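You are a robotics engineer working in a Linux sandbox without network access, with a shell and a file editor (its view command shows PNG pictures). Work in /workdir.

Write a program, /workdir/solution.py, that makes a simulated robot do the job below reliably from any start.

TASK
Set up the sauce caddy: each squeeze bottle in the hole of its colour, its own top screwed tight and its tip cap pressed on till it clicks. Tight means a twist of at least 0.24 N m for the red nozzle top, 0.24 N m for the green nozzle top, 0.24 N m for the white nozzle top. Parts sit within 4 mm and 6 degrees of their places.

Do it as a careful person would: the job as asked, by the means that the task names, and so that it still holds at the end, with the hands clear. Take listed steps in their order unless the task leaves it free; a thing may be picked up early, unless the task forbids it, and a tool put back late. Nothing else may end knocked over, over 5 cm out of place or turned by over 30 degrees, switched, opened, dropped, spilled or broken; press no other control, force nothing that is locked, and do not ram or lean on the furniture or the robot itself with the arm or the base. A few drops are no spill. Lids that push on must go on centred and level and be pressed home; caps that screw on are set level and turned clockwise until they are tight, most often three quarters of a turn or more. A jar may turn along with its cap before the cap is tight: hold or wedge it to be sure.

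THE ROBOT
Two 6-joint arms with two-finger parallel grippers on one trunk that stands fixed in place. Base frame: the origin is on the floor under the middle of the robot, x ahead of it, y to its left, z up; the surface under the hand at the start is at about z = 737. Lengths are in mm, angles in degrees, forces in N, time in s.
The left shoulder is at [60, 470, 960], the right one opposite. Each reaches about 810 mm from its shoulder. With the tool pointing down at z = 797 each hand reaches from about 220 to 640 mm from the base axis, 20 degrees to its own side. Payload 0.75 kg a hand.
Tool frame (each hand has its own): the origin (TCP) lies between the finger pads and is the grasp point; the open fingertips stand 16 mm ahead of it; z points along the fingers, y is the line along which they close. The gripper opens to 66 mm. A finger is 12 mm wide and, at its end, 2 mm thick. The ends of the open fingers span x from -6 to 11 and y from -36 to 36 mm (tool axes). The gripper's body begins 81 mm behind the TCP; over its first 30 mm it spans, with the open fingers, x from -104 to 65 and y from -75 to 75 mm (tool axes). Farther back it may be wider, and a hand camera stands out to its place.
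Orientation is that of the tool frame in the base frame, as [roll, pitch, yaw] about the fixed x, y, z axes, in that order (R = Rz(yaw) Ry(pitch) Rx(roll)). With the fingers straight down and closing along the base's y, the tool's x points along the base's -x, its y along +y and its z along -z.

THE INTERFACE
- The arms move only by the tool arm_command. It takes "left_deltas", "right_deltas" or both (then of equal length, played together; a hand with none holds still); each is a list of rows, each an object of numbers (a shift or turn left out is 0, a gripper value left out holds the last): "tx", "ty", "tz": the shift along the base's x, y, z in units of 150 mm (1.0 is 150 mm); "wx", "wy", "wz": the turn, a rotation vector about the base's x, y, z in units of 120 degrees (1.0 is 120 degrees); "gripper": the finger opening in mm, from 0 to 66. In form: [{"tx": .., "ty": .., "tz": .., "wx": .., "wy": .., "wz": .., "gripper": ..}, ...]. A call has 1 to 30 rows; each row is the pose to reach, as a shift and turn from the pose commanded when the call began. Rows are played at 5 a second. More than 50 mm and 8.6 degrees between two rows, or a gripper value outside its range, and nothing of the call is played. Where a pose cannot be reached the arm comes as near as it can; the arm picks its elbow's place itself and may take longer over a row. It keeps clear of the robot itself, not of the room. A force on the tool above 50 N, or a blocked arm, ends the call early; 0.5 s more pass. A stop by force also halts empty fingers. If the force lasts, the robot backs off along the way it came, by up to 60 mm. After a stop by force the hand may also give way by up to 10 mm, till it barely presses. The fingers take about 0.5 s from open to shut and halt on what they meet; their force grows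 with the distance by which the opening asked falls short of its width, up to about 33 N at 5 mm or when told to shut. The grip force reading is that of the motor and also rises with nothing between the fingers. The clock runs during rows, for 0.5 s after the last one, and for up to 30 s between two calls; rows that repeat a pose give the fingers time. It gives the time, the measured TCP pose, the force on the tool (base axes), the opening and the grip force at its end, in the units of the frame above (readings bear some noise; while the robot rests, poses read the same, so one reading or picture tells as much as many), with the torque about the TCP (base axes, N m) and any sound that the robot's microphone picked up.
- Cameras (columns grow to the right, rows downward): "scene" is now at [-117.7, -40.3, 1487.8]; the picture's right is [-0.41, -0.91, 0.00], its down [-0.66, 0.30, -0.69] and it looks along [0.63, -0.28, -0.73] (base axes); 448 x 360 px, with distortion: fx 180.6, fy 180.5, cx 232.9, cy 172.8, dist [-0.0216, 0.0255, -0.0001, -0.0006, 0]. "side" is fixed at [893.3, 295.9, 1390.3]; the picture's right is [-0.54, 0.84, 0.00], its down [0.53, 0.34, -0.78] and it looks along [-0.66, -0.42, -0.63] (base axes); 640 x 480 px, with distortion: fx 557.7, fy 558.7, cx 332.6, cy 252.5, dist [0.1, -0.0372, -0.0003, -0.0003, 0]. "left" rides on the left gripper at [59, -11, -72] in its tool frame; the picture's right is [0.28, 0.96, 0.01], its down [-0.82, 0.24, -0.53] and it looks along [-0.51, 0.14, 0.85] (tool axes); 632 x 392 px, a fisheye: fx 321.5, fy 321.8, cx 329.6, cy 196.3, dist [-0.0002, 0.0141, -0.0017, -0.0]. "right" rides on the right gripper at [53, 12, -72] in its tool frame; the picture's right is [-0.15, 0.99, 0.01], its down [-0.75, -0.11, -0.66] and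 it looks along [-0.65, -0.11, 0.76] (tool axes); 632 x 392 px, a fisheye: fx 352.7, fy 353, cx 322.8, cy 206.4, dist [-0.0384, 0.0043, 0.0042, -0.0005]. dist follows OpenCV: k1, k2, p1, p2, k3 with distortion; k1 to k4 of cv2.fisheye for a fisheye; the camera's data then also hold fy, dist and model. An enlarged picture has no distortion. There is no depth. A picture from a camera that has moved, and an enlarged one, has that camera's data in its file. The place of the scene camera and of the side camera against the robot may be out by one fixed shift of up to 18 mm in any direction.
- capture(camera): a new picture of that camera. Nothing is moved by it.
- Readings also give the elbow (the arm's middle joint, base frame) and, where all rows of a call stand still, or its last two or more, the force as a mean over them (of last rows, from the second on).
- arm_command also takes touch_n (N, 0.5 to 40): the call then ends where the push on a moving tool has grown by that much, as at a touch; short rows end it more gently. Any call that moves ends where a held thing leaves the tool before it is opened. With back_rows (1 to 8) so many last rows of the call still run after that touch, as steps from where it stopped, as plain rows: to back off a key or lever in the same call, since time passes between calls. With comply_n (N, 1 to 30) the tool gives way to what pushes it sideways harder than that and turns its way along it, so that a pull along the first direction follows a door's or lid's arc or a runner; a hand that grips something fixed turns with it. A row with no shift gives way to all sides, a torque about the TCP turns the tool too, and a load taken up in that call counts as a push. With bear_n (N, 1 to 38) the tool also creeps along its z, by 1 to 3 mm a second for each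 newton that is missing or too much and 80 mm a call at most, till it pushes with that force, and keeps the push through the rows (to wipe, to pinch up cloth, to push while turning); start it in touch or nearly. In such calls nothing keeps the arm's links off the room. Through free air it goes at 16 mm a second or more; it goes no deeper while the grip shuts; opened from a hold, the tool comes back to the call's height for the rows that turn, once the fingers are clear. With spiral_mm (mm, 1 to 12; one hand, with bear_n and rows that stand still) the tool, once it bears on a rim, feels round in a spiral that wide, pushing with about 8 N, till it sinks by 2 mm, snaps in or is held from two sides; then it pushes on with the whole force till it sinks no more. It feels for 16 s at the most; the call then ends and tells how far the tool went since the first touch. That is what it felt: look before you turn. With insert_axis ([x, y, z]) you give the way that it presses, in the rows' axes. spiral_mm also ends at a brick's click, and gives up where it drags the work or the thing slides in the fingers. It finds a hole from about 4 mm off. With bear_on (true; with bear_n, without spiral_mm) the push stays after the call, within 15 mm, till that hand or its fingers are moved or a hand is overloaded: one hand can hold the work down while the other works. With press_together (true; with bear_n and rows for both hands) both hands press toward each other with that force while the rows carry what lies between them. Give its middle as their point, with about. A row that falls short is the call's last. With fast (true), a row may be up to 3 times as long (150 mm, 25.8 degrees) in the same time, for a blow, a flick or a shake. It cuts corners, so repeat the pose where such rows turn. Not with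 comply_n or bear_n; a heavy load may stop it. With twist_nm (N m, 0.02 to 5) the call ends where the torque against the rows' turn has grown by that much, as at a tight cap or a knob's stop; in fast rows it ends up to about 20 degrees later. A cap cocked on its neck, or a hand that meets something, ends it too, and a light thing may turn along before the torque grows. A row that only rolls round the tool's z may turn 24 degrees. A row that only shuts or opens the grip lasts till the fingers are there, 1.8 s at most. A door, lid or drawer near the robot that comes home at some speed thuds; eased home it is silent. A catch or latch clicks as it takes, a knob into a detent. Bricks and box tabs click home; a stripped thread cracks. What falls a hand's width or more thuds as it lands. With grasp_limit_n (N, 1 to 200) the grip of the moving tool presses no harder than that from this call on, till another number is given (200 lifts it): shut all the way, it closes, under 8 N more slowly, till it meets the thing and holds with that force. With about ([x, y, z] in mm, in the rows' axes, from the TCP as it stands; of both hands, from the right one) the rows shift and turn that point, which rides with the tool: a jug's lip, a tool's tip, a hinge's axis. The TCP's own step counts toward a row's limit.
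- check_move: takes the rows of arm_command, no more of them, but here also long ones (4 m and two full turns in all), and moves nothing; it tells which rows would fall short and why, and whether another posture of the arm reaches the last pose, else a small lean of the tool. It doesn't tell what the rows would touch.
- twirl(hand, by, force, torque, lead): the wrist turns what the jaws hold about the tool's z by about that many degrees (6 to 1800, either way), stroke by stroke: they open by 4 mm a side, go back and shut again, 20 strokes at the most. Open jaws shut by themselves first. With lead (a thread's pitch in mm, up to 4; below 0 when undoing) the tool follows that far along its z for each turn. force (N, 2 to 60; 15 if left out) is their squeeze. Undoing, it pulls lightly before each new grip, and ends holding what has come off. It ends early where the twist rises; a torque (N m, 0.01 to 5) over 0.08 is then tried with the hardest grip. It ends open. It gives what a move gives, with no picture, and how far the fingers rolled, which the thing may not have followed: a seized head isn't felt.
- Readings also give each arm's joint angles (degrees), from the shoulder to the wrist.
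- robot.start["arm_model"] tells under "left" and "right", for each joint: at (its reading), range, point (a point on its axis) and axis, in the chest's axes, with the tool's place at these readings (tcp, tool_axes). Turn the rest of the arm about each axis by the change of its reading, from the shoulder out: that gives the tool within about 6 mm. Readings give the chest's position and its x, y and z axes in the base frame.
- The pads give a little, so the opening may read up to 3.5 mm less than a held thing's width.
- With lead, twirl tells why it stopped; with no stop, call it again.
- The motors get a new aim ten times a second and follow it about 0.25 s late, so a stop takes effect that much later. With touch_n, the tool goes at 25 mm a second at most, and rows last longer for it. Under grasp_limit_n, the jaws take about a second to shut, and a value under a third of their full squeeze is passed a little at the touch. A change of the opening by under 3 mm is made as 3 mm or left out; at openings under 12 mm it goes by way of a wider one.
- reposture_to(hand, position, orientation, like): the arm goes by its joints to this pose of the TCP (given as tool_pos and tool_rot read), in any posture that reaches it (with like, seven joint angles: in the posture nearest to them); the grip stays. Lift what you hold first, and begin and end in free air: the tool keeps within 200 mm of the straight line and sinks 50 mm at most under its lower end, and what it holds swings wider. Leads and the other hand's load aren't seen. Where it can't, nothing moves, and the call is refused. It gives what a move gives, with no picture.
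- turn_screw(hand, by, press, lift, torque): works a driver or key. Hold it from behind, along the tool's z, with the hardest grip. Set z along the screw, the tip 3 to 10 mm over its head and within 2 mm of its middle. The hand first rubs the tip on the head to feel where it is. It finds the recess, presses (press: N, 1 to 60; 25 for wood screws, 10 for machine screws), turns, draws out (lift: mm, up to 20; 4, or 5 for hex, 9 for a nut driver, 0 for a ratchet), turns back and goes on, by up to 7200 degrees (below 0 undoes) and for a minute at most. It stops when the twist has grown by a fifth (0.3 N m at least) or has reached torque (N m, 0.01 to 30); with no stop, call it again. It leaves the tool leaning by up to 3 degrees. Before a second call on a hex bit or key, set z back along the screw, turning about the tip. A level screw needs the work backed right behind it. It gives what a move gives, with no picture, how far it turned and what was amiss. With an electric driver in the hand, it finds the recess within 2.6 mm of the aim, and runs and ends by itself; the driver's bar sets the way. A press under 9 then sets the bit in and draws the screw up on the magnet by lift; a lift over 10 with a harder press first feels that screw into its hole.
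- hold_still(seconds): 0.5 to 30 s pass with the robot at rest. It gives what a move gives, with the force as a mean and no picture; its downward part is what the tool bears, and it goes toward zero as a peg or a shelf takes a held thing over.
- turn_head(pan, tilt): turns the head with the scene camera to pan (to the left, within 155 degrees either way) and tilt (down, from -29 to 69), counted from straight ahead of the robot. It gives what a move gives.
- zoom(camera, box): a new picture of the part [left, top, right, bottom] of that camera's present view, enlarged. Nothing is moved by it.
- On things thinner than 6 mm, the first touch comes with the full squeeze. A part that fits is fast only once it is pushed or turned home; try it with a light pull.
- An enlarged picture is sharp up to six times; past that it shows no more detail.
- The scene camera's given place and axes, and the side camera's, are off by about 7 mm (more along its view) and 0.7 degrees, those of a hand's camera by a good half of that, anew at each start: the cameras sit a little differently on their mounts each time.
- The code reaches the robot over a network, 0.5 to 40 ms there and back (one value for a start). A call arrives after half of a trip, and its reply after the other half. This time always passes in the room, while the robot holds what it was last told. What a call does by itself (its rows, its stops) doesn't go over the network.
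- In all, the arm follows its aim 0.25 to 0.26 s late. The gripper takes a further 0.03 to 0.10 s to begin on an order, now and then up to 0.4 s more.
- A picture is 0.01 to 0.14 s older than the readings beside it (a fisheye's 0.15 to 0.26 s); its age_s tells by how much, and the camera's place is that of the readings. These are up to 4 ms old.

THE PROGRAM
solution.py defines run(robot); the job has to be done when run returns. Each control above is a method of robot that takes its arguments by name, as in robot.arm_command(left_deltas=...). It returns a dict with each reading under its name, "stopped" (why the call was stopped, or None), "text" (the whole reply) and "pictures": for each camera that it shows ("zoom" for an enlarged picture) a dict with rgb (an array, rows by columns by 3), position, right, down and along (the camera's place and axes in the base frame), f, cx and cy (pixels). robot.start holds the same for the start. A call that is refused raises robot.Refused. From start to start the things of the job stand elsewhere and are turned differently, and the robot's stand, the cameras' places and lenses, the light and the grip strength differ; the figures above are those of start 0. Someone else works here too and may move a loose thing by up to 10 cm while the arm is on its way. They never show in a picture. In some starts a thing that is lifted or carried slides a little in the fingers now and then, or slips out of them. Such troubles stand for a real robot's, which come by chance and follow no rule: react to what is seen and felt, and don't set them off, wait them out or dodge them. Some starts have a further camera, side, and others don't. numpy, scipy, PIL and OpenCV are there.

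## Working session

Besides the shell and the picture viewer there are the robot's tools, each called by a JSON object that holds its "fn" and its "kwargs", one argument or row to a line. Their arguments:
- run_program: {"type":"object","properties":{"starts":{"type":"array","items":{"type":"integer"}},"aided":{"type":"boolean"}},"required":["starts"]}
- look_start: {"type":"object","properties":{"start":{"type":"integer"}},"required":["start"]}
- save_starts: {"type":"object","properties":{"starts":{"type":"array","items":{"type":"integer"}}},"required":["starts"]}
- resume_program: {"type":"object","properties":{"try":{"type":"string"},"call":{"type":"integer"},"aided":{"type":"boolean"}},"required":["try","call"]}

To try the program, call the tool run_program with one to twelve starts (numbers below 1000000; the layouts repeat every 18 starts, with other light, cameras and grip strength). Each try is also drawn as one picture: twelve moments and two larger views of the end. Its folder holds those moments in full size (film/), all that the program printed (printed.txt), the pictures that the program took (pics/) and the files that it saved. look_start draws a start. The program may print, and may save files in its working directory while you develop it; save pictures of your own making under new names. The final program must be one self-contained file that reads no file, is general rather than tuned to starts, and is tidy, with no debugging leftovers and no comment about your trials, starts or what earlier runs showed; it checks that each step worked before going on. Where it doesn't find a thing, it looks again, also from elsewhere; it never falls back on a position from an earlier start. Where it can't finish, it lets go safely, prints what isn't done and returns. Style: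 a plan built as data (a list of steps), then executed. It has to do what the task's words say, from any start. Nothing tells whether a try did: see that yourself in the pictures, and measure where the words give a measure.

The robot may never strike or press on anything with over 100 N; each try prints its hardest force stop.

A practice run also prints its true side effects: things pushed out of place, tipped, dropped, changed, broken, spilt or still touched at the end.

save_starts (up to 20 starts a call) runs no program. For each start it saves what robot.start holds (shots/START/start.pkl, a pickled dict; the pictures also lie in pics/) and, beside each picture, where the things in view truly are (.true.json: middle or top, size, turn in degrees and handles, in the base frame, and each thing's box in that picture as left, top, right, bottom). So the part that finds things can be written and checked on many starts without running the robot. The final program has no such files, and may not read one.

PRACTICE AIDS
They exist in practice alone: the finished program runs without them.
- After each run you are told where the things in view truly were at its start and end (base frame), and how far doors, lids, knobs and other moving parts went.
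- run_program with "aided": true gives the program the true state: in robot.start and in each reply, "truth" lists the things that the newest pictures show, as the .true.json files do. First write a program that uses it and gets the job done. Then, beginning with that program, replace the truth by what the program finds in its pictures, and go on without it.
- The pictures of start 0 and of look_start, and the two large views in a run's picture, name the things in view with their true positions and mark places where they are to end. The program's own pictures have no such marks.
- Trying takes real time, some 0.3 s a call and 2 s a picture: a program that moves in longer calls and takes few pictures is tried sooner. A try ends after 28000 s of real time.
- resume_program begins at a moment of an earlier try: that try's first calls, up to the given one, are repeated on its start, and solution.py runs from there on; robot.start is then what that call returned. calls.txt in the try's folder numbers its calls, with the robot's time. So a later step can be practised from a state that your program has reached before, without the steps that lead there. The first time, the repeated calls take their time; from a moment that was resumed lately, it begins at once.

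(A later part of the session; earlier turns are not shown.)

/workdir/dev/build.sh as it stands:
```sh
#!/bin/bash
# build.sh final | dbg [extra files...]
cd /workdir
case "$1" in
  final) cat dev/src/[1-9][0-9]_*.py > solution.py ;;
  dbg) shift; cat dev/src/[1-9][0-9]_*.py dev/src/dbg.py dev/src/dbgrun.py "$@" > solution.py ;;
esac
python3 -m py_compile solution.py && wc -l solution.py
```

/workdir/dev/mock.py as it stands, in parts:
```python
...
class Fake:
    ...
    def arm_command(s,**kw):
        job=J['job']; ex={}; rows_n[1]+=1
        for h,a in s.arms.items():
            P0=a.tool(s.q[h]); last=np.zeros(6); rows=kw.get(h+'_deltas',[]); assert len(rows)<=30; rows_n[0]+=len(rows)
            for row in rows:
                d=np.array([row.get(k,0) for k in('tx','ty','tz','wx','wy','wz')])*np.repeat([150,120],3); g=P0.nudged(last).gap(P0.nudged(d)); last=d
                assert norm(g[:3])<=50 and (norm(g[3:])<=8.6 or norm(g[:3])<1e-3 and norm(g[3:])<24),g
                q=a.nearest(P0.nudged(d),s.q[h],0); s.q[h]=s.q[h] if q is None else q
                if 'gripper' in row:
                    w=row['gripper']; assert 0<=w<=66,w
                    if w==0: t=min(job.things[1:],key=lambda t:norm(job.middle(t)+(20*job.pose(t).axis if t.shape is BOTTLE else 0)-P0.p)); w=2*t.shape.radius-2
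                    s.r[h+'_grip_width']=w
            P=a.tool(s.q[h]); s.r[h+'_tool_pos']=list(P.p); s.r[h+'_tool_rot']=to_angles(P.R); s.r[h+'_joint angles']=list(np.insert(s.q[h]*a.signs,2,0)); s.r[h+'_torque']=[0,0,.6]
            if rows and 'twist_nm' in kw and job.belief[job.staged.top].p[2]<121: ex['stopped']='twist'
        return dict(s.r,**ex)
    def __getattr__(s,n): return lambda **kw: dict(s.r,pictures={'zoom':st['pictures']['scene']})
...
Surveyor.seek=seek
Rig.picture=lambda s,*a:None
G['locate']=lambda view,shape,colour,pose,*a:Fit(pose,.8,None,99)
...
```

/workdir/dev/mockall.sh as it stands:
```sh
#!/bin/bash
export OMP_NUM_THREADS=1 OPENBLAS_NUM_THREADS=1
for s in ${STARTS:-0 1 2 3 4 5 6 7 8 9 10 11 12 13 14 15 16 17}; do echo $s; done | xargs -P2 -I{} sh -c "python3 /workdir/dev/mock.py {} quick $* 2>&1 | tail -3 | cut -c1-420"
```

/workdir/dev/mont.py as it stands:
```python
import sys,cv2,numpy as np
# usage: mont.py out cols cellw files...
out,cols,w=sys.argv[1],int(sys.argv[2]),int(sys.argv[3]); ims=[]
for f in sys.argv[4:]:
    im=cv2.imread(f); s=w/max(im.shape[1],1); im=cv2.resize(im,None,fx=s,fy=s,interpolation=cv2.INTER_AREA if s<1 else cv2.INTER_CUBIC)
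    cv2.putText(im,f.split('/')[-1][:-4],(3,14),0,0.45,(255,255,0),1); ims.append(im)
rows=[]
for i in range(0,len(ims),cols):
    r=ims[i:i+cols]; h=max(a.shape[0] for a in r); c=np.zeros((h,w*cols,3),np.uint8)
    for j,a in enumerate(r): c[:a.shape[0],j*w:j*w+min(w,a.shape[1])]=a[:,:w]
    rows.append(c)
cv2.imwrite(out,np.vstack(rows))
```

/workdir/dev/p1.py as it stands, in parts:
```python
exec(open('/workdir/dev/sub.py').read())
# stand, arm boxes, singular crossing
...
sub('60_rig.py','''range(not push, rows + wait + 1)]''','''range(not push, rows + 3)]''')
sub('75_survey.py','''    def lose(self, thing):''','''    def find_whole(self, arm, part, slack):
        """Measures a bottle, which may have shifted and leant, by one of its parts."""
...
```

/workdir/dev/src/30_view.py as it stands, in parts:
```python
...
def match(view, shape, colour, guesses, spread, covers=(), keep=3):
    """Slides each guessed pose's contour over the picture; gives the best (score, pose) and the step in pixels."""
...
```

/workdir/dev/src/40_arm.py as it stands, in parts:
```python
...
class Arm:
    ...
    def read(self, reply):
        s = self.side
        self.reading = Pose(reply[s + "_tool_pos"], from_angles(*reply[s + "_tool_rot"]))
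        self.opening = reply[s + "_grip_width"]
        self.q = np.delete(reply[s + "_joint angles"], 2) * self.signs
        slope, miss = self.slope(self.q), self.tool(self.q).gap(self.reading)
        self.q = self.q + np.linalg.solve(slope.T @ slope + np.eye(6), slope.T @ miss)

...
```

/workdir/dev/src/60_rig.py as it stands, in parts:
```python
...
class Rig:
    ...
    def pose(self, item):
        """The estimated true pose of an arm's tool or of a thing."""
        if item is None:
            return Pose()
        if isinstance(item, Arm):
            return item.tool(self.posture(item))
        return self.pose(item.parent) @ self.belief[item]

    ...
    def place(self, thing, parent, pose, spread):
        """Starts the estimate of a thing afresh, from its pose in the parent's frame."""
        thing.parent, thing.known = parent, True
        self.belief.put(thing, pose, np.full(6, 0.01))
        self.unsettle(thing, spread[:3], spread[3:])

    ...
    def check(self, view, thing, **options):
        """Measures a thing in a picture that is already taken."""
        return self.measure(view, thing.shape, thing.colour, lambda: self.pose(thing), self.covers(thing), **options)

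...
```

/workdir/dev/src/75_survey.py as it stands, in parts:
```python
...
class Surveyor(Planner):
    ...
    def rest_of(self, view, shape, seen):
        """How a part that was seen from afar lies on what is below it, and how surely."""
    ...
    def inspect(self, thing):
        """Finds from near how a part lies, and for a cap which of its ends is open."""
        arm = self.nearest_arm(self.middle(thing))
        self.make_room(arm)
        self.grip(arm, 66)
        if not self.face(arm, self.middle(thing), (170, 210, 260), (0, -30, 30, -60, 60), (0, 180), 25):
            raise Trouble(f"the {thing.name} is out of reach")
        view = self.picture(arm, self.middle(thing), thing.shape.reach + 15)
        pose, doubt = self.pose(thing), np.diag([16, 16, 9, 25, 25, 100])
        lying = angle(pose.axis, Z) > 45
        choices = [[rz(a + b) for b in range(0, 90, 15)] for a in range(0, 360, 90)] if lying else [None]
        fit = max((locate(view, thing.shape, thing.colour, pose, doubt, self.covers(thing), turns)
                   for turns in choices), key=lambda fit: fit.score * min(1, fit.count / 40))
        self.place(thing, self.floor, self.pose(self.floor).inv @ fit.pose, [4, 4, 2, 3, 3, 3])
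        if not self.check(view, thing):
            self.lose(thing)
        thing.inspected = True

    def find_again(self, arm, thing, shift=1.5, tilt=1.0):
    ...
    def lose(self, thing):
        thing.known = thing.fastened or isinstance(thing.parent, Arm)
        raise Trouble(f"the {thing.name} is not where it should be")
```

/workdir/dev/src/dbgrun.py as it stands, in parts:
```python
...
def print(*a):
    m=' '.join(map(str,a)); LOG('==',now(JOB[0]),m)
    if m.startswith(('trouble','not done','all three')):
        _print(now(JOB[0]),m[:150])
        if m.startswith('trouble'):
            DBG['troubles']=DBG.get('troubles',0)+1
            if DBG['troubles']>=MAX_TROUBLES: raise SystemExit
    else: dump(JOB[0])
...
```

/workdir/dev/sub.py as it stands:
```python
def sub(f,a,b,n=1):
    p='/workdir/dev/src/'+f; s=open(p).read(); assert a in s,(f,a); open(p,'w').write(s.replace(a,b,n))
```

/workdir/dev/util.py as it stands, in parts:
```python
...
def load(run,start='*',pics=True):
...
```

```bash
cd /workdir; cat > dev/lg.sh <<'EOF'
#!/bin/bash
# lg.sh RUN START [from] [to] [a]: the log between call numbers; a = with fits
f=$(ls -d /workdir/runs/$(printf %03d $1)_start$2)/log.txt
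awk -v a=${3:-0} -v b=${4:-99999} '{ if (match($0,/#[0-9]+/)) n=substr($0,RSTART+1,RLENGTH-1)+0; if (n>=a && n<=b) print }' $f | grep -v checkpoint | if [ "$5" = a ]; then cat; else grep -v "settle\|travel\|^        err\| ok 0\.\|push F\|roll [0-9] \|roll 12 "; fi | sed 's/  */ /g; s/\[ /[/g' | cut -c1-${W:-170}
EOF
chmod +x dev/lg.sh; dev/lg.sh 28 11 36; cat dev/mock_a.txt
```

```text
== #38 t80 prepare the green top and cap
 #41 t87 inspect -> green top [401. -309. 770.] ax [0.01 -0. 1. ]
 #44 t90 inspect -> green cap [463. -297. 749.] ax [0.95 -0.31 0.06]
 #44 t90 shift green cap
== #44 t90 trouble: neither hand can get at the green cap
 v036 #55 scene green top FAIL 0.05 n200 s-1.0 moved [1.8 0.6 0. 0.1 -0.1 0.1] d923 0.1s
 #55 t100 seek -> green top True [400. -229. 770.] err [-4.6 -4.3 0.4] tilt 0/0.1
== #55 t100 prepare the green top and cap
 #58 t108 inspect -> green top [403. -229. 769.] ax [0. -0. 1.]
== #58 t108 stand the green bottle at a work place
 #58 t108 shift white top
 #61 t120 inspect -> white top [370. -10. 770.] ax [0. 0. 1.]
 #61 t120 take white top right c35 q[56. 55. 59. 0. 67. 106.] tilt 0
 #73 t142 take -> width 44.3
 #75 t144 check_hold -> white top slid 0.7 mid [3.2 0. -3.2] ax [0.01 0.01 -1. ] w44.3
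 #77 t150 check_hold -> white top slid 0.4 mid [3.2 0.2 -3.3] ax [0.01 0.01 -1. ] w44.3
 #79 t154 let_go white top at [21.2 -421.7 -1.2] lean 0.1 q[5. 30. 108. 7. 40. 89.]
 #82 t156 shift red top
 #86 t178 inspect -> red top [333. -166. 770.] ax [0. -0. 1.]
 #86 t178 take red top right c32 q[48. 31. 107. 0. 42. 97.] tilt 0
 #93 t193 take -> width 44.6
 #95 t195 check_hold -> red top slid 3.1 mid [1.1 0.1 -4.3] ax [-0.01 0.01 -1. ] w44.6
 #97 t200 check_hold -> red top slid 0.3 mid [1.2 0.2 -4.4] ax [-0.01 0.01 -1. ] w44.6
 #101 t206 let_go red top at [120.5 -297.1 -0.6] lean 0.5 q[18. 48. 71. 5. 58. 82.]
 #104 t209 shift green top
 #104 t209 take green top right c29 q[35. 33. 103. 0. 44. -65.] tilt 0
 #113 t241 take -> width 43.9
 #115 t243 check_hold -> green top slid 1.2 mid [3.4 0. -5.5] ax [-0.01 -0. -1. ] w44.3
 #117 t246 check_hold -> green top slid 0.2 mid [3.3 0.1 -5.5] ax [-0.01 -0. -1. ] w43.9
 #120 t250 let_go green top at [2.3 -353.5 -1.1] lean 0.2 q[16. 30. 109. 6. 40. -74.]
 #123 t253 shift green cap
== #123 t253 trouble: neither hand can get at the green cap
== #134 t275 stand the green bottle at a work place
 #134 t275 shift green cap
== #134 t275 trouble: neither hand can get at the green cap
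0  cpu 67s robot 885s calls 415 | shift red top | trouble: the green top doesn't get tight | shift red cap | trouble: the red top doesn't get tight | trouble: the white top doesn't get tight | all three bottles stand in the caddy, closed and capped
1  cpu 75s robot 864s calls 408 | shift green top | shift green cap | trouble: the green top doesn't get tight | trouble: the red top doesn't get tight | trouble: the white top doesn't get tight | all three bottles stand in the caddy, closed and capped
3  cpu 72s robot 679s calls 335 | shift green top | shift white top | shift green cap | trouble: there is no place to work on the green bottle | shift green cap | shift green top | trouble: there is no place to work on the green bottle | trouble: the red top doesn't get tight | trouble: the white top doesn't get tight | not done: stand the green bottle at a work place; hold the green bottle; set the green top on; scr
2  cpu 104s robot 898s calls 428 | shift green top | shift red top | shift green cap | trouble: the green top doesn't get tight | trouble: the red top doesn't get tight | trouble: the white top doesn't get tight | all three bottles stand in the caddy, closed and capped
5  cpu 75s robot 1000s calls 474 | shift green cap | shift white top | shift red cap | trouble: the green top doesn't get tight | trouble: the red top doesn't get tight | trouble: the white top doesn't get tight | all three bottles stand in the caddy, closed and capped
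```

```bash
cd /workdir; dev/lg.sh 28 11 41 44 a; dev/lg.sh 28 11 55 55 a | grep cap; python3 dev/mont.py dev/m.png 2 500 runs/028_start11/v0{29,30}.jpg
```

```text
 v029 #41 right green top ok 0.76 n204 s0.0 moved [0. 0. -0. 0. -0. -0.] d167 0.1s
 #41 t87 inspect -> green top [401. -309. 770.] ax [0.01 -0. 1. ]
 #43 t90 travel -> right [21. 23. 101. 0. 55. -2.]
 v030 #44 right green cap ok 0.57 n120 s0.0 moved [0. 0. -0.1 -0. -0. -0. ] d167 0.1s
 #44 t90 inspect -> green cap [463. -297. 749.] ax [0.95 -0.31 0.06]
 #44 t90 shift green cap
== #44 t90 trouble: neither hand can get at the green cap
 v039 #55 scene red cap ok 0.74 n104 s1.0 moved [-1.1 -0.3 1.8 -0.2 0.3 0.5] d1049 0.0s
 v040 #55 scene green cap ok 0.75 n118 s2.0 moved [-1.3 -2.4 0.8 -2.5 1.5 2.9] d969 0.0s
 v041 #55 scene white cap ok 0.57 n122 s0.9 moved [-0.4 0.2 1.2 -1.9 1.6 -0.1] d953 0.0s
== #55 t100 prepare the green top and cap
```

View /workdir/dev/m.png

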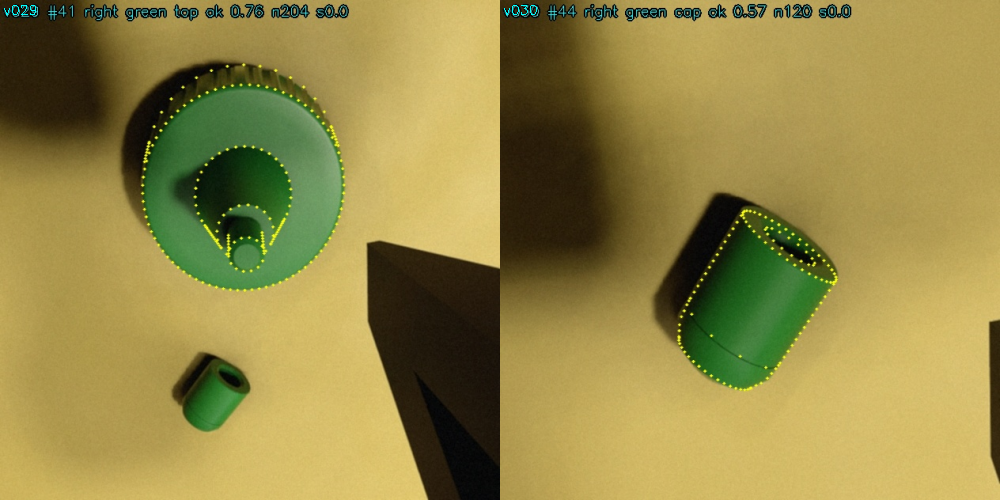

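```bash
cd /workdir; pkill -f mockall; pkill xargs; pkill -f mock.py; cat > dev/p2.py <<'EOF'
exec(open('/workdir/dev/sub.py').read())
sub('75_survey.py','''        self.place(thing, self.floor, self.pose(self.floor).inv @ fit.pose, [4, 4, 2, 3, 3, 3])
        if not self.check(view, thing):
            self.lose(thing)
        thing.inspected = True
''','''        for pose, spread in self.rest_of(view, thing.shape, fit.pose), (fit.pose, [3] * 6):
            self.place(thing, self.floor, self.pose(self.floor).inv @ pose, np.minimum(spread, 5))
            if self.check(view, thing, least=max(0.42, 0.85 * fit.score)):
                thing.inspected = True
                return
        self.lose(thing)
''')
p='/workdir/dev/mock.py'; s=open(p).read()
s=s.replace("s.r[h+'_torque']=[0,0,.6]","s.r[h+'_torque']=[0,0,.6*bool(job.staged and job.staged.top.known and job.belief[job.staged.top].p[2]<121)]").replace("            if rows and 'twist_nm' in kw and job.belief[job.staged.top].p[2]<121: ex['stopped']='twist'\n","")
open(p,'w').write(s)
EOF
python3 dev/p2.py; dev/build.sh dbg; (dev/mockall.sh > dev/mock_a.txt 2>&1) > /dev/null 2>&1 &
```

```text
2225 solution.py
```

{"fn": "run_program", "kwargs": {
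  "starts": [0,1,2,5,7,11],
  "aided": true
}}

```text
start 0: the program ran to its end; ended at 462 s after 280 calls; force stops 0; side effects: none; picture: runs/029_start0/film.png
truly, at the start (base frame, mm): wooden sauce caddy middle [468.0, -115.0, 780.0], turned -99.0 degrees; red squeeze bottle middle [530.0, 109.0, 813.0], turned -104.0 degrees; green squeeze bottle middle [370.0, 162.0, 813.0], turned -96.0 degrees; white squeeze bottle middle [612.0, 82.0, 813.0], turned 138.0 degrees; red nozzle top middle [350.0, -72.0, 770.0], turned -143.0 degrees; red tip cap middle [408.0, -294.0, 754.0], turned 54.0 degrees; green nozzle top middle [391.0, -493.0, 770.0], turned -129.0 degrees; green tip cap middle [321.0, -468.0, 754.0], turned 103.0 degrees; white nozzle top middle [266.0, -218.0, 770.0], turned 95.0 degrees; white tip cap middle [297.0, -342.0, 754.0], turned 141.0 degrees; yellow drying board middle [415.0, -99.0, 742.0], turned -104.0 degrees; sauce caddy leaflet middle [680.0, -240.0, 869.0], turned -104.0 degrees
truly, at the end (base frame, mm): wooden sauce caddy middle [467.0, -117.0, 780.0], turned -99.0 degrees; red squeeze bottle middle [530.0, 109.0, 813.0], turned -104.0 degrees; green squeeze bottle middle [437.0, -172.0, 865.0], turned -113.0 degrees; white squeeze bottle middle [612.0, 82.0, 813.0], turned 138.0 degrees; red nozzle top middle [350.0, -72.0, 770.0], turned -143.0 degrees; red tip cap middle [409.0, -295.0, 753.0], turned -33.0 degrees; green nozzle top middle [437.0, -172.0, 941.0], turned 109.0 degrees; green tip cap middle [437.0, -172.0, 963.0], turned -126.0 degrees; white nozzle top middle [266.0, -218.0, 770.0], turned 95.0 degrees; white tip cap middle [298.0, -341.0, 753.0], turned 53.0 degrees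; sauce caddy leaflet middle [680.0, -240.0, 869.0], turned -104.0 degrees; yellow drying board middle [415.0, -99.0, 742.0], turned -104.0 degrees
#251 t424 trouble: the caddy is not where it should be
#264 t438 trouble: the green bottle is not where it should be
#280 t462 trouble: the green bottle is not where it should be
gave up

start 1: the program ran to its end; ended at 933 s after 571 calls; force stops 0; side effects: sauce white is still touched; picture: runs/029_start1/film.png
truly, at the start (base frame, mm): wooden sauce caddy middle [532.0, 32.0, 780.0], turned -107.0 degrees; red squeeze bottle middle [445.0, 402.0, 813.0], turned -144.0 degrees; green squeeze bottle middle [620.0, 261.0, 813.0], turned -2.0 degrees; white squeeze bottle middle [370.0, 118.0, 813.0], turned 8.0 degrees; red nozzle top middle [316.0, -344.0, 771.0], turned -127.0 degrees; red tip cap middle [444.0, -285.0, 754.0], turned 18.0 degrees; green nozzle top middle [378.0, -3.0, 771.0], turned -90.0 degrees; green tip cap middle [343.0, -176.0, 754.0], turned 177.0 degrees; white nozzle top middle [620.0, -207.0, 767.0], turned -130.0 degrees; white tip cap middle [505.0, -247.0, 754.0], turned -17.0 degrees; yellow drying board middle [467.0, 31.0, 742.0], turned -93.0 degrees
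truly, at the end (base frame, mm): wooden sauce caddy middle [532.0, 32.0, 780.0], turned -107.0 degrees; red squeeze bottle middle [566.0, 107.0, 821.0], turned -69.0 degrees; green squeeze bottle middle [541.0, 28.0, 821.0], turned -10.0 degrees; white squeeze bottle middle [371.0, 127.0, 878.0], turned 5.0 degrees; red nozzle top middle [566.0, 107.0, 898.0], turned 104.0 degrees; red tip cap middle [566.0, 107.0, 920.0], turned 0.0 degrees; green nozzle top middle [541.0, 28.0, 898.0], turned 115.0 degrees; green tip cap middle [541.0, 28.0, 920.0], turned -99.0 degrees; white nozzle top middle [621.0, -207.0, 767.0], turned -130.0 degrees; white tip cap middle [507.0, -248.0, 754.0], turned -32.0 degrees; yellow drying board middle [467.0, 31.0, 742.0], turned -93.0 degrees; sauce caddy leaflet middle [794.0, 26.0, 870.0], turned -100.0 degrees
#50 t115 trouble: the green top is not where it should be
#569 t930 trouble: the white bottle is not between the fingers
#571 t933 trouble: the white bottle is not between the fingers
gave up

start 2: the program ran to its end; ended at 957 s after 570 calls; force stops 0; side effects: sauce red is still touched; sauce red tip is still touched; picture: runs/029_start2/film.png
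truly, at the start (base frame, mm): wooden sauce caddy middle [522.0, 67.0, 792.0], turned -75.0 degrees; red squeeze bottle middle [306.0, 217.0, 825.0], turned -26.0 degrees; green squeeze bottle middle [317.0, 90.0, 825.0], turned -19.0 degrees; white squeeze bottle middle [512.0, 408.0, 825.0], turned 81.0 degrees; red nozzle top middle [360.0, -93.0, 782.0], turned 86.0 degrees; red tip cap middle [370.0, -283.0, 766.0], turned -129.0 degrees; green nozzle top middle [355.0, -16.0, 782.0], turned 112.0 degrees; green tip cap middle [550.0, -124.0, 766.0], turned 104.0 degrees; white nozzle top middle [567.0, -294.0, 782.0], turned 47.0 degrees; white tip cap middle [578.0, -162.0, 766.0], turned 96.0 degrees; yellow drying board middle [447.0, 93.0, 754.0], turned -87.0 degrees
truly, at the end (base frame, mm): wooden sauce caddy middle [522.0, 68.0, 792.0], turned -75.0 degrees; red squeeze bottle middle [342.0, -114.0, 827.0], turned -107.0 degrees; green squeeze bottle middle [532.0, 69.0, 833.0], turned -26.0 degrees; white squeeze bottle middle [512.0, 408.0, 825.0], turned 81.0 degrees; red nozzle top middle [342.0, -117.0, 904.0], turned -90.0 degrees; red tip cap middle [341.0, -116.0, 961.0], turned -142.0 degrees; green nozzle top middle [532.0, 69.0, 910.0], turned -68.0 degrees; green tip cap middle [532.0, 69.0, 932.0], turned -24.0 degrees; white nozzle top middle [567.0, -294.0, 782.0], turned 47.0 degrees; white tip cap middle [577.0, -162.0, 766.0], turned -172.0 degrees; yellow drying board middle [447.0, 93.0, 754.0], turned -87.0 degrees
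#98 t206 trouble: the green top is not where it should be
#173 t334 trouble: the green bottle is not where it should be
#570 t956 trouble: the red top is not where it should be
gave up

start 5: the program ran to its end; ended at 740 s after 454 calls; force stops 0; side effects: none; picture: runs/029_start5/film.png
truly, at the start (base frame, mm): wooden sauce caddy middle [537.0, 62.0, 782.0], turned -58.0 degrees; red squeeze bottle middle [509.0, 282.0, 815.0], turned 155.0 degrees; green squeeze bottle middle [312.0, 218.0, 815.0], turned -120.0 degrees; white squeeze bottle middle [368.0, 137.0, 815.0], turned 25.0 degrees; red nozzle top middle [420.0, -152.0, 772.0], turned 1.0 degrees; red tip cap middle [358.0, -44.0, 756.0], turned 167.0 degrees; green nozzle top middle [508.0, -262.0, 772.0], turned -116.0 degrees; green tip cap middle [687.0, -239.0, 756.0], turned -105.0 degrees; white nozzle top middle [407.0, 46.0, 772.0], turned -170.0 degrees; white tip cap middle [672.0, -205.0, 756.0], turned -139.0 degrees; yellow drying board middle [486.0, 52.0, 744.0], turned -77.0 degrees
truly, at the end (base frame, mm): wooden sauce caddy middle [538.0, 61.0, 782.0], turned -58.0 degrees; red squeeze bottle middle [509.0, 282.0, 815.0], turned 155.0 degrees; green squeeze bottle middle [546.0, 65.0, 823.0], turned -64.0 degrees; white squeeze bottle middle [368.0, 137.0, 815.0], turned 25.0 degrees; red nozzle top middle [440.0, -238.0, 829.0], turned -15.0 degrees; red tip cap middle [507.0, -329.0, 756.0], turned -126.0 degrees; green nozzle top middle [546.0, 65.0, 900.0], turned 102.0 degrees; green tip cap middle [546.0, 65.0, 922.0], turned 13.0 degrees; white nozzle top middle [596.0, -307.0, 772.0], turned 176.0 degrees; white tip cap middle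 [673.0, -206.0, 756.0], turned -49.0 degrees; yellow drying board middle [486.0, 52.0, 744.0], turned -77.0 degrees; sauce caddy leaflet middle [776.0, 22.0, 872.0], turned -76.0 degrees
#99 t197 trouble: the red cap is not where it should be
#286 t479 trouble: the green top is not where it should be
#454 t740 trouble: the red top is not where it should be
gave up

start 7: the program ran to its end; ended at 489 s after 273 calls; force stops 0; side effects: sauce green is still touched; picture: runs/029_start7/film.png
truly, at the start (base frame, mm): wooden sauce caddy middle [497.0, 43.0, 782.0], turned -80.0 degrees; red squeeze bottle middle [363.0, 416.0, 815.0], turned -75.0 degrees; green squeeze bottle middle [333.0, 11.0, 815.0], turned -134.0 degrees; white squeeze bottle middle [520.0, 305.0, 815.0], turned -142.0 degrees; red nozzle top middle [365.0, -299.0, 773.0], turned -152.0 degrees; red tip cap middle [491.0, -291.0, 756.0], turned 58.0 degrees; green nozzle top middle [316.0, -156.0, 773.0], turned 159.0 degrees; green tip cap middle [347.0, -238.0, 756.0], turned 55.0 degrees; white nozzle top middle [292.0, 110.0, 773.0], turned -8.0 degrees; white tip cap middle [544.0, -191.0, 756.0], turned 102.0 degrees; yellow drying board middle [422.0, 47.0, 744.0], turned -86.0 degrees
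truly, at the end (base frame, mm): wooden sauce caddy middle [504.0, 43.0, 782.0], turned -81.0 degrees; red squeeze bottle middle [363.0, 416.0, 815.0], turned -75.0 degrees; green squeeze bottle middle [508.0, 109.0, 867.0], turned -114.0 degrees; white squeeze bottle middle [520.0, 305.0, 815.0], turned -142.0 degrees; red nozzle top middle [365.0, -299.0, 773.0], turned -152.0 degrees; red tip cap middle [490.0, -291.0, 756.0], turned 150.0 degrees; green nozzle top middle [508.0, 114.0, 944.0], turned -9.0 degrees; green tip cap middle [508.0, 115.0, 966.0], turned -46.0 degrees; white nozzle top middle [292.0, 110.0, 773.0], turned -8.0 degrees; white tip cap middle [545.0, -191.0, 756.0], turned 14.0 degrees; yellow drying board middle [422.0, 47.0, 744.0], turned -86.0 degrees; sauce caddy leaflet middle [767.0, 99.0, 872.0], turned -90.0 degrees
#108 t224 trouble: the green top can't be turned where it is
#268 t482 trouble: the caddy is not where it should be
#273 t489 trouble: the left arm was held up on its way
gave up

start 11: the program ran to its end; ended at 380 s after 213 calls; force stops 0; side effects: none; picture: runs/029_start11/film.png
truly, at the start (base frame, mm): wooden sauce caddy middle [562.0, -38.0, 779.0], turned -96.0 degrees; red squeeze bottle middle [374.0, 87.0, 812.0], turned 147.0 degrees; green squeeze bottle middle [406.0, 160.0, 812.0], turned 125.0 degrees; white squeeze bottle middle [477.0, 296.0, 812.0], turned 144.0 degrees; red nozzle top middle [334.0, -162.0, 770.0], turned 139.0 degrees; red tip cap middle [548.0, -398.0, 753.0], turned 22.0 degrees; green nozzle top middle [404.0, -304.0, 770.0], turned 176.0 degrees; green tip cap middle [464.0, -294.0, 753.0], turned 162.0 degrees; white nozzle top middle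 [373.0, -6.0, 770.0], turned -129.0 degrees; white tip cap middle [383.0, -395.0, 753.0], turned 56.0 degrees; yellow drying board middle [476.0, -43.0, 741.0], turned -95.0 degrees
truly, at the end (base frame, mm): wooden sauce caddy middle [563.0, -38.0, 779.0], turned -96.0 degrees; red squeeze bottle middle [374.0, 87.0, 812.0], turned 147.0 degrees; green squeeze bottle middle [420.0, -175.0, 773.0], turned 21.0 degrees; white squeeze bottle middle [477.0, 296.0, 812.0], turned 144.0 degrees; red nozzle top middle [334.0, -162.0, 770.0], turned 139.0 degrees; red tip cap middle [549.0, -399.0, 753.0], turned -68.0 degrees; green nozzle top middle [392.0, -104.0, 773.0], turned -159.0 degrees; green tip cap middle [465.0, -293.0, 753.0], turned 73.0 degrees; white nozzle top middle [373.0, -6.0, 770.0], turned -129.0 degrees; white tip cap middle [384.0, -395.0, 753.0], turned -33.0 degrees; yellow drying board middle [476.0, -43.0, 741.0], turned -95.0 degrees
#47 t104 trouble: neither hand can get at the green cap
#188 t323 trouble: the green top is not where it should be
#213 t380 trouble: the green top is nowhere to be seen
gave up
```

```bash
cd /workdir; cat dev/mock_a.txt | sed 's/all three bottles.*/OK/'; dev/lg.sh 29 0 236 280 a | head -70
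```

```text
    middle = view.on_plane(view.project(seen(shape.middle)), pose(shape.middle)[2])
             ^^^^^^^^^^^^^
AttributeError: 'NoneType' object has no attribute 'on_plane'
    middle = view.on_plane(view.project(seen(shape.middle)), pose(shape.middle)[2])
             ^^^^^^^^^^^^^
AttributeError: 'NoneType' object has no attribute 'on_plane'
    middle = view.on_plane(view.project(seen(shape.middle)), pose(shape.middle)[2])
             ^^^^^^^^^^^^^
AttributeError: 'NoneType' object has no attribute 'on_plane'
    middle = view.on_plane(view.project(seen(shape.middle)), pose(shape.middle)[2])
             ^^^^^^^^^^^^^
AttributeError: 'NoneType' object has no attribute 'on_plane'
    middle = view.on_plane(view.project(seen(shape.middle)), pose(shape.middle)[2])
             ^^^^^^^^^^^^^
AttributeError: 'NoneType' object has no attribute 'on_plane'
    middle = view.on_plane(view.project(seen(shape.middle)), pose(shape.middle)[2])
             ^^^^^^^^^^^^^
AttributeError: 'NoneType' object has no attribute 'on_plane'
    middle = view.on_plane(view.project(seen(shape.middle)), pose(shape.middle)[2])
             ^^^^^^^^^^^^^
AttributeError: 'NoneType' object has no attribute 'on_plane'
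    middle = view.on_plane(view.project(seen(shape.middle)), pose(shape.middle)[2])
             ^^^^^^^^^^^^^
AttributeError: 'NoneType' object has no attribute 'on_plane'
    middle = view.on_plane(view.project(seen(shape.middle)), pose(shape.middle)[2])
             ^^^^^^^^^^^^^
AttributeError: 'NoneType' object has no attribute 'on_plane'
    middle = view.on_plane(view.project(seen(shape.middle)), pose(shape.middle)[2])
             ^^^^^^^^^^^^^
AttributeError: 'NoneType' object has no attribute 'on_plane'
    middle = view.on_plane(view.project(seen(shape.middle)), pose(shape.middle)[2])
             ^^^^^^^^^^^^^
AttributeError: 'NoneType' object has no attribute 'on_plane'
    middle = view.on_plane(view.project(seen(shape.middle)), pose(shape.middle)[2])
             ^^^^^^^^^^^^^
AttributeError: 'NoneType' object has no attribute 'on_plane'
    middle = view.on_plane(view.project(seen(shape.middle)), pose(shape.middle)[2])
             ^^^^^^^^^^^^^
AttributeError: 'NoneType' object has no attribute 'on_plane'
    middle = view.on_plane(view.project(seen(shape.middle)), pose(shape.middle)[2])
             ^^^^^^^^^^^^^
AttributeError: 'NoneType' object has no attribute 'on_plane'
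    middle = view.on_plane(view.project(seen(shape.middle)), pose(shape.middle)[2])
             ^^^^^^^^^^^^^
AttributeError: 'NoneType' object has no attribute 'on_plane'
    middle = view.on_plane(view.project(seen(shape.middle)), pose(shape.middle)[2])
             ^^^^^^^^^^^^^
AttributeError: 'NoneType' object has no attribute 'on_plane'
    middle = view.on_plane(view.project(seen(shape.middle)), pose(shape.middle)[2])
             ^^^^^^^^^^^^^
AttributeError: 'NoneType' object has no attribute 'on_plane'
    middle = view.on_plane(view.project(seen(shape.middle)), pose(shape.middle)[2])
             ^^^^^^^^^^^^^
AttributeError: 'NoneType' object has no attribute 'on_plane'
 v068 #238 right green bottle ok 0.66 n77 s0.7 moved [-0.4 -0.6 -0.2 -0.6 0.5 -1.3] d111 0.2s
 err [7.6 0.6 0.3] tilt 2/1.1
 #238 t410 check_hold -> green bottle slid 2.2 mid [21.4 0.1 25. ] ax [-0.6 -0. -0.8] w52.2
 v069 #239 right caddy ok 0.87 n38 s0.6 moved [0.9 0.5 0.4 0.1 0. -0.1] d241 0.1s
 err [5.9 1.8 0.5] tilt 0/0.2
 v070 #242 right green bottle ok 0.62 n73 s1.0 moved [-0.5 -1. 0.2 0.7 -0.2 0. ] d110 0.2s
 err [7.3 1.5 0. ] tilt 5/6.7
 #242 t414 check_hold -> green bottle slid 1.0 mid [22. 0.2 24.3] ax [-0.59 -0.01 -0.8 ] w51.6
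 v071 #243 right caddy ok 0.83 n42 s0.5 moved [0.6 -0.1 0.3 -0. 0.1 0.1] d158 0.1s
 err [6.1 1.9 0.5] tilt 0/0.3
 settle right (1.2, 2, 1.5) [-0.4 -1.1 -2.8] -> [0.2 -0.1 -0.9 0. 0.4 0.2] in 1 miss 0.6
 #245 t419 trace short by [0. -2.8 -7.2 -0.5 0.2 0.3] F [-11.4, -4.0, 3.6] hole [-3.7 -0.3 -6.9] lean 0.4
 v072 #246 right green bottle ok 0.64 n72 s2.1 moved [-0.4 -1.8 0.1 -3.1 0.3 1.6] d109 0.2s
 err [6.8 1.7 -0.3] tilt 5/2.4
 #246 t419 check_hold -> green bottle slid 7.8 mid [23.2 -0.1 23.2] ax [-0.63 0.01 -0.77] w51.3
 v073 #249 right green bottle ok 0.69 n72 s1.1 moved [-0.4 -1.1 -0. -0.8 0.5 0.1] d108 0.2s
 err [7.7 0.5 0. ] tilt 3/0.8
 #249 t424 check_hold -> green bottle slid 2.9 mid [24. -0. 22.6] ax [-0.64 0. -0.76] w51.3
 v074 #250 right caddy FAIL 0.86 n26 s-1.0 moved [0.3 -1.2 -0.7 0.1 0. -0.1] d238 0.1s
 err [7.1 3.8 0.5] tilt 0/0.3
 v075 #251 right caddy FAIL 0.86 n28 s-1.0 moved [-0.2 -1.7 0. 0. 0.2 -0.3] d237 0.2s
 err [7.1 3.8 0.5] tilt 0/0.3
== #251 t424 trouble: the caddy is not where it should be
 v076 #254 right green bottle ok 0.66 n73 s0.2 moved [-0.1 -0.1 -0.1 0.1 -0. -2.4] d108 0.2s
 err [7.4 -0.4 -0.4] tilt 2/0.5
 #254 t427 check_hold -> green bottle slid 0.2 mid [24.2 0. 22.5] ax [-0.64 0. -0.77] w51.3
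 #256 t430 travel -> right [25. 22. 106. 55. 42. -97.]
 v077 #257 right green bottle ok 0.59 n73 s1.2 moved [0. 0.4 1.2 0.4 0.6 -2.1] d108 0.2s
 err [7.1 1.2 -11.2] tilt 0/1.6
 #257 t430 check_hold -> green bottle slid 2.0 mid [23.1 0. 22. ] ax [-0.64 -0.01 -0.77] w51.3
 settle right (4, 2, 1.5) [-4.1 -3.4 -6.9] -> [-3.1 0.8 0.7 0.2 0.5 0.4] in 1 miss 1.0
 #260 t435 let_go green bottle at [6.3 -176.1 5.4] lean 1.0 q[23. 25. 108. 64. 40. -109.]
 v078 #263 right green bottle FAIL 0.45 n93 s8.4 moved [1.1 23.6 1.4 0.6 4. 5.9] d179 0.2s
 err [5.8 -4.1 -49.8] tilt 2/0.0
 v079 #264 right green bottle FAIL 0.41 n105 s-1.0 moved [-0. 6.6 3.5 0.2 -2.2 5.4] d163 0.3s
 err [7.8 -4.1 -49.8] tilt 1/0.0
== #264 t438 trouble: the green bottle is not where it should be
 #267 t445 travel -> right [9. -21. 97. 0. 103. -1.]
 v080 #275 scene caddy ok 0.76 n281 s0.4 moved [-0.3 0. 0.3 0.1 0.2 0.1] d906 0.1s
 #275 t446 seek -> caddy True [471. -115. 800.] err [4.3 2. 2.4] tilt 0/0.0
 v081 #275 scene red bottle ok 0.66 n218 s0.5 moved [2.8 0.5 -2.5 -0.1 0.3 -1.1] d949 0.1s
 v082 #275 scene green bottle ok 0.50 n46 s3.3 moved [-1.3 1.3 -1.1 3.7 3.1 -1.9] d969 0.0s
 #275 t446 seek -> green bottle True [519. -189. 776.] err [82.1 -16.6 -89.2] tilt 0/92.7
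 v083 #275 scene white bottle ok 0.62 n191 s0.6 moved [3.4 0.3 -2.8 -0.5 0.2 -2.2] d1010 0.1s
 v084 #275 scene red top ok 0.76 n202 s0.2 moved [0.3 -0. -0.6 0.2 -0.1 0. ] d859 0.1s
 v085 #275 scene white top ok 0.69 n206 s0.1 moved [-0.3 0.1 0.5 0. -0.1 0.1] d840 0.1s
 v086 #275 scene red cap ok 0.55 n122 s1.5 moved [1.2 -0.6 0. 3.6 -2.2 -1.2] d952 0.0s
 v087 #275 scene white cap ok 0.59 n104 s1.5 moved [1.2 0.8 -1.1 2.8 -0.5 -2.3] d909 0.0s
== #275 t446 put the green bottle into its hole
 #275 t446 take green bottle right c64 q[24. 57. 55. 15. 71. -146.] tilt 15
 #278 t462 travel -> right [23. 52. 51. 15. 79. -145.]
 v088 #279 right green bottle FAIL 0.26 n127 s-1.0 moved [5.7 -12.7 -6.5 -0.3 -0.4 1.6] d167 0.1s
 err [82.1 -16.7 -89.2] tilt 0/92.7
 v089 #280 right green bottle FAIL 0.28 n86 s-1.0 moved [-1.5 -14.7 -2.5 1.7 6. 0.7] d168 0.2s
 err [82.1 -16.7 -89.2] tilt 0/92.7
== #280 t462 trouble: the green bottle is not where it should be
```

```bash
cd /workdir; sed -i 's/^Rig.picture=lambda s,\*a:None/Rig.picture=lambda s,*a:None; Surveyor.rest_of=lambda s,v,sh,p:(p,[1]*6)/' dev/mock.py; sed -i 's/tail -3/tail -1/' dev/mockall.sh; (dev/mockall.sh > dev/mock_a.txt 2>&1) > /dev/null 2>&1 &
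cd /workdir; echo S1; dev/lg.sh 29 1 46 62; dev/lg.sh 29 1 556 572 a; echo S2; dev/lg.sh 29 2 92 112;  dev/lg.sh 29 2 160 173 a;  dev/lg.sh 29 2 562 570 a
```

```text
S1
 #46 t101 inspect -> green cap [342. -177. 757.] ax [1. 0.04 0. ]
== #46 t101 stand the green bottle at a work place
 #46 t101 shift green top
 #46 t101 take green top right c30 q[55. 51. 65. -0. 63. 25.] tilt 0
 v031 #49 right green top FAIL 0.29 n202 s-1.0 moved [-3.7 -9.5 -2.8 2.5 2.6 -6.6] d131 0.2s
 v032 #50 right green top FAIL 0.35 n204 s-1.0 moved [1.6 -19.5 -17.9 -3.5 -3. 7.6] d147 0.3s
== #50 t115 trouble: the green top is not where it should be
 #62 t126 seek -> green top True [351. -88. 774.] err [-1.6 -2.9 3.1] tilt 0/0.2
== #62 t126 prepare the green top and cap
 v147 #556 right white cap ok 0.72 n104 s0.7 moved [0.3 0.2 -1. -0.1 0.1 0. ] d168 0.1s
 #556 t901 inspect -> white cap [506. -251. 756.] ax [-0.53 -0.85 0. ]
== #556 t901 stand the white bottle at a work place
 #556 t901 take white bottle right c7 q[71. 57. 47. -38. 55. -112.] tilt 40
 #559 t915 travel -> right [73. 48. 55. -38. 57. -111.]
 v148 #560 right white bottle ok 0.72 n204 s1.0 moved [-1.9 -0.2 0.2 0.5 0.1 -3.8] d173 0.3s
 err [0.4 -1.2 1.8] tilt 0/0.3
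 settle right (1.0, 1.2, 1.5) [3.8 -1. -5. ] -> [-0.7 0.3 0.2 -0.7 0.6 -0.3] in 5 miss 1.0
 #568 t928 take -> width 51.2
 #569 arm_command stopped in row 5 (right hand): the held thing left the tool; the commanded pose is now the measured one ['stopped in row 5 (right hand): the held thing 
== #569 t930 trouble: the white bottle is not between the fingers
== #571 t933 trouble: the white bottle is not between the fingers
S2
 #93 t196 take -> width 50.0
 #94 t196 check_hold -> green bottle slid 2.3 mid [17.3 -0.4 -0.3] ax [-1. 0. -0.09] w50.0
== #94 t196 set the green top on
 #94 t196 take green top right c28 q[25. 36. 93. -0. 51. -15.] tilt 0
 v041 #97 right green top FAIL 0.15 n202 s-1.0 moved [-5. -4.8 -3.2 2.8 1. -8.8] d126 0.2s
 v042 #98 right green top FAIL 0.19 n180 s-1.0 moved [7.4 26.3 15.5 4.2 3. -13.8] d121 0.3s
== #98 t206 trouble: the green top is not where it should be
 #101 t214 let_go green bottle at [-2.1 -103.2 -0.3] lean 0.5 q[-51. 57. 78. 24. -43. -18.]
 #161 t326 travel -> right [44. 38. 56. -0. 87. -19.]
 v062 #162 right green top ok 0.65 n174 s1.1 moved [-0.6 -0.4 0.9 0.3 0.1 3.3] d77 0.3s
 err [6.3 2.7 0.5] tilt 0/0.2
 #162 t326 check_hold -> green top slid 1.4 mid [3.8 0.2 -4.5] ax [0.01 -0. -1. ] w44.8
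 v063 #163 right green bottle ok 0.83 n108 s1.5 moved [1.1 -1. 0.4 0.6 -0. 0.5] d184 0.3s
 err [6.2 3.8 -1. ] tilt 0/0.3
 v064 #165 right green top ok 0.67 n175 s0.1 moved [0. -0. -0. 0.1 -0.1 3.3] d77 0.3s
 err [5. 3.6 -0.2] tilt 0/0.4
 #165 t328 check_hold -> green top slid 0.2 mid [3.8 0.2 -4.5] ax [0.01 0. -1. ] w44.8
 v065 #166 right green bottle ok 0.84 n61 s0.9 moved [-0.2 -0.3 0.3 0.2 -0.2 0.1] d164 0.2s
 err [6.1 3.7 -0.8] tilt 0/0.1
 settle right (0.8, 1.5, 1.5) [1.2 0.2 -3.6] -> [-0.1 0. 1.4 0.2 0.1 -0. ] in 1 miss 0.9
 #168 t331 trace short by [0.2 -0.3 -1.2 0.2 -0.2 -0.1] F [-2.3, -1.6, 3.1] 
 v066 #169 right green top ok 0.67 n175 s0.1 moved [-0. -0. 0. -0.1 0. 0. ] d77 0.3s
 err [5. 4. 0.5] tilt 0/0.5
 #169 t331 check_hold -> green top slid 0.2 mid [3.8 0.2 -4.6] ax [0.01 0. -1. ] w44.8
 #169 t331 sits_on -> True green top [-0.5 -0.1 125.7] lean 0.4 (<129.0)
 #169 t331 sits_on -> True green top [-0.5 -0.1 125.7] lean 0.4 (<126.5)
 #169 t331 let_go green top at [-0.5 -0.1 125.7] lean 0.4 q[44. 39. 61. -1. 84. -22.]
 v067 #172 right green bottle FAIL 0.86 n48 s14.7 moved [3.2 4.3 0.9 6.7 -1.4 -63.3] d206 0.2s
 err [5.4 3.8 -0.7] tilt 0/0.1
 v068 #173 right green bottle FAIL 0.00 n0 s-1.0 moved [2.7 5.4 -2.1 6.4 -2.8 -14.1] d209 0.3s
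 err [5.4 3.8 -0.7] tilt 0/0.1
== #173 t334 trouble: the green bottle is not where it should be
 #564 t948 take -> width 12.9
 v144 #566 right red cap ok 0.60 n77 s0.5 moved [0.1 -0.2 -0.4 1.3 -1. 0.2] d89 0.2s
 err [6.4 2.7 -0.7] tilt 90/88.5
 #566 t950 check_hold -> red cap slid 2.3 mid [3.8 0. 10.1] ax [-1. 0. -0.03] w12.9
 #567 t956 travel -> right [52. 13. 143. 2. -66. -1.]
 v145 #568 right red cap ok 0.57 n78 s0.5 moved [-0.2 -0.2 -0.1 -0.7 -0.3 1.9] d88 0.2s
 err [5.9 2.6 -2.8] tilt 0/1.2
 #568 t956 check_hold -> red cap slid 1.1 mid [3.9 0.1 9.8] ax [-1. 0.01 -0.02] w12.9
 v146 #569 right red top FAIL 0.00 n0 s-1.0 moved [-0.1 0.5 1.1 3.1 2.5 -0.7] d80 0.1s
 err [6.2 3.8 -3.1] tilt 2/1.7
 v147 #570 right red top FAIL 0.00 n0 s-1.0 moved [7.1 9.9 2.7 9.2 7.4 -2.1] d91 0.2s
 err [6.2 3.8 -3.1] tilt 2/1.7
== #570 t956 trouble: the red top is not where it should be
```

```bash
cd /workdir; python3 dev/mont.py dev/m.png 4 400 runs/029_start2/v{145,146,147,067}.jpg; cat > dev/t2.py <<'EOF'
import sys; exec(open('/workdir/dev/util.py').read())
L=load(sys.argv[1],sys.argv[2],False); d=glob.glob(f'/workdir/runs/{int(sys.argv[1]):03d}_start{sys.argv[2]}')[0]; off=len(open(d+'/calls.txt').readlines())-(len(L)-1)
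for i in range(int(sys.argv[3]),min(int(sys.argv[4])+1,len(L)+off)):
    n,kw,r=L[i-off]
    if n!='arm_command': continue
    h='left' if 'left_deltas' in kw else 'right'; s=r['state']
    print(i,h[0],len(kw[h+'_deltas']),'t',s['time_s'],'p',s[h+'_tool_pos'],'F',s[h+'_force'],'w',s[h+'_grip_width'],s[h+'_grip_force'],(r.get('stopped') or '')[:70],r.get('heard') or '',[(t['centre'],t.get('tilt')) for t in r.get('truth') or [] if len(sys.argv)>5 and sys.argv[5] in t['name']])
EOF
python3 dev/t2.py 29 1 566 571 'white squ'; echo S5;  dev/lg.sh 29 5 90 112; dev/lg.sh 29 5 282 286 a; dev/lg.sh 29 5 440 454
```

```text
566 r 5 t 925.0 p [369.6, 115.8, 840.8] F [-4.5, -11.1, 2.2] w 66.0 0.0   [([370.0, 118.0, 813.0], 0)]
567 r 2 t 925.9 p [370.0, 115.9, 840.9] F [2.1, 5.1, -1.8] w 66.0 0.0   [([370.0, 118.0, 813.0], 0)]
568 r 2 t 927.5 p [370.3, 116.2, 841.4] F [-2.0, -4.3, -0.6] w 51.2 33.5   [([370.0, 118.0, 813.0], 0)]
569 r 5 t 929.6 p [371.9, 117.1, 874.3] F [0.5, -0.1, -0.4] w 33.5 33.1 stopped in row 5 (right hand): the held thing left the tool; the comma  [([370.0, 119.0, 818.0], 6)]
570 r 5 t 931.2 p [373.3, 121.2, 907.8] F [1.2, 3.1, -6.1] w 33.5 33.1   [([372.0, 125.0, 851.0], 8)]
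571 r 5 t 932.7 p [372.5, 123.1, 935.2] F [2.3, 2.9, -6.4] w 33.5 32.9   [([371.0, 127.0, 878.0], 8)]
S5
 #92 t184 shift red cap
 #95 t192 inspect -> red cap [356. -43. 759.] ax [0.98 -0.2 0.05]
 #95 t192 take red cap right c33 q[56. 47. 74. -3. 58. 69.] tilt 3
 v041 #98 right red cap FAIL 0.34 n118 s-1.0 moved [-5.3 7. 1.8 0.2 0.4 -0.4] d124 0.2s
 v042 #99 right red cap FAIL 0.31 n120 s-1.0 moved [3. 5.2 -21.6 -0. -0.4 -0.7] d148 0.2s
== #99 t197 trouble: the red cap is not where it should be
 #110 t208 seek -> red cap True [405. -112. 757.] err [-2.4 -3. 1.1] tilt 90/89.5
== #110 t208 stand the green bottle at a work place
 #110 t208 shift red cap
 v083 #282 right green cap ok 0.63 n82 s0.8 moved [-1.2 0.6 0.1 -1.1 0.3 -0.9] d95 0.2s
 err [-3.1 -3.3 0.9] tilt 91/91.5
 #282 t472 check_hold -> green cap slid 2.9 mid [3.7 0. 8.4] ax [-1. -0.01 0.03] w13.1
 #283 t479 travel -> right [55. 22. 130. 16. -64. -10.]
 v084 #284 right green cap ok 0.64 n83 s0.7 moved [-0.1 -0. -0.1 0.8 -1.3 0.1] d95 0.2s
 err [-0.5 -2.3 -1.4] tilt 1/1.5
 #284 t479 check_hold -> green cap slid 1.6 mid [3.8 0.1 8.3] ax [-1. -0.01 0. ] w13.1
 v085 #285 right green top FAIL 0.84 n27 s-1.0 moved [0.2 -0.2 0.4 -0.4 0.6 0.5] d80 0.2s
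 err [0.2 -1.7 -1.3] tilt 2/1.6
 v086 #286 right green top FAIL 0.84 n27 s-1.0 moved [-0.2 -0.4 0.4 -0.8 1.1 0.4] d80 0.3s
 err [0.2 -1.7 -1.3] tilt 2/1.6
== #286 t479 trouble: the green top is not where it should be
 #444 t730 take -> width 44.5
 #446 t731 check_hold -> red top slid 1.0 mid [3.3 -0.2 -5.3] ax [-0.01 -0.01 -1. ] w44.5
 #448 t734 check_hold -> red top slid 0.1 mid [3.3 -0.2 -5.4] ax [-0.01 -0.01 -1. ] w44.5
 #450 t737 let_go red top at [-5.4 -235.9 0.2] lean 0.2 q[34. 35. 97. -4. 46. 24.]
 v133 #453 right red top FAIL 0.38 n202 s-1.0 moved [3.8 -7.2 -0.6 -6.5 0.1 22.2] d136 0.3s
 v134 #454 right red top FAIL 0.39 n202 s-1.0 moved [3. -9.1 0.7 7.7 -1.8 -21.4] d135 0.2s
== #454 t740 trouble: the red top is not where it should be
```

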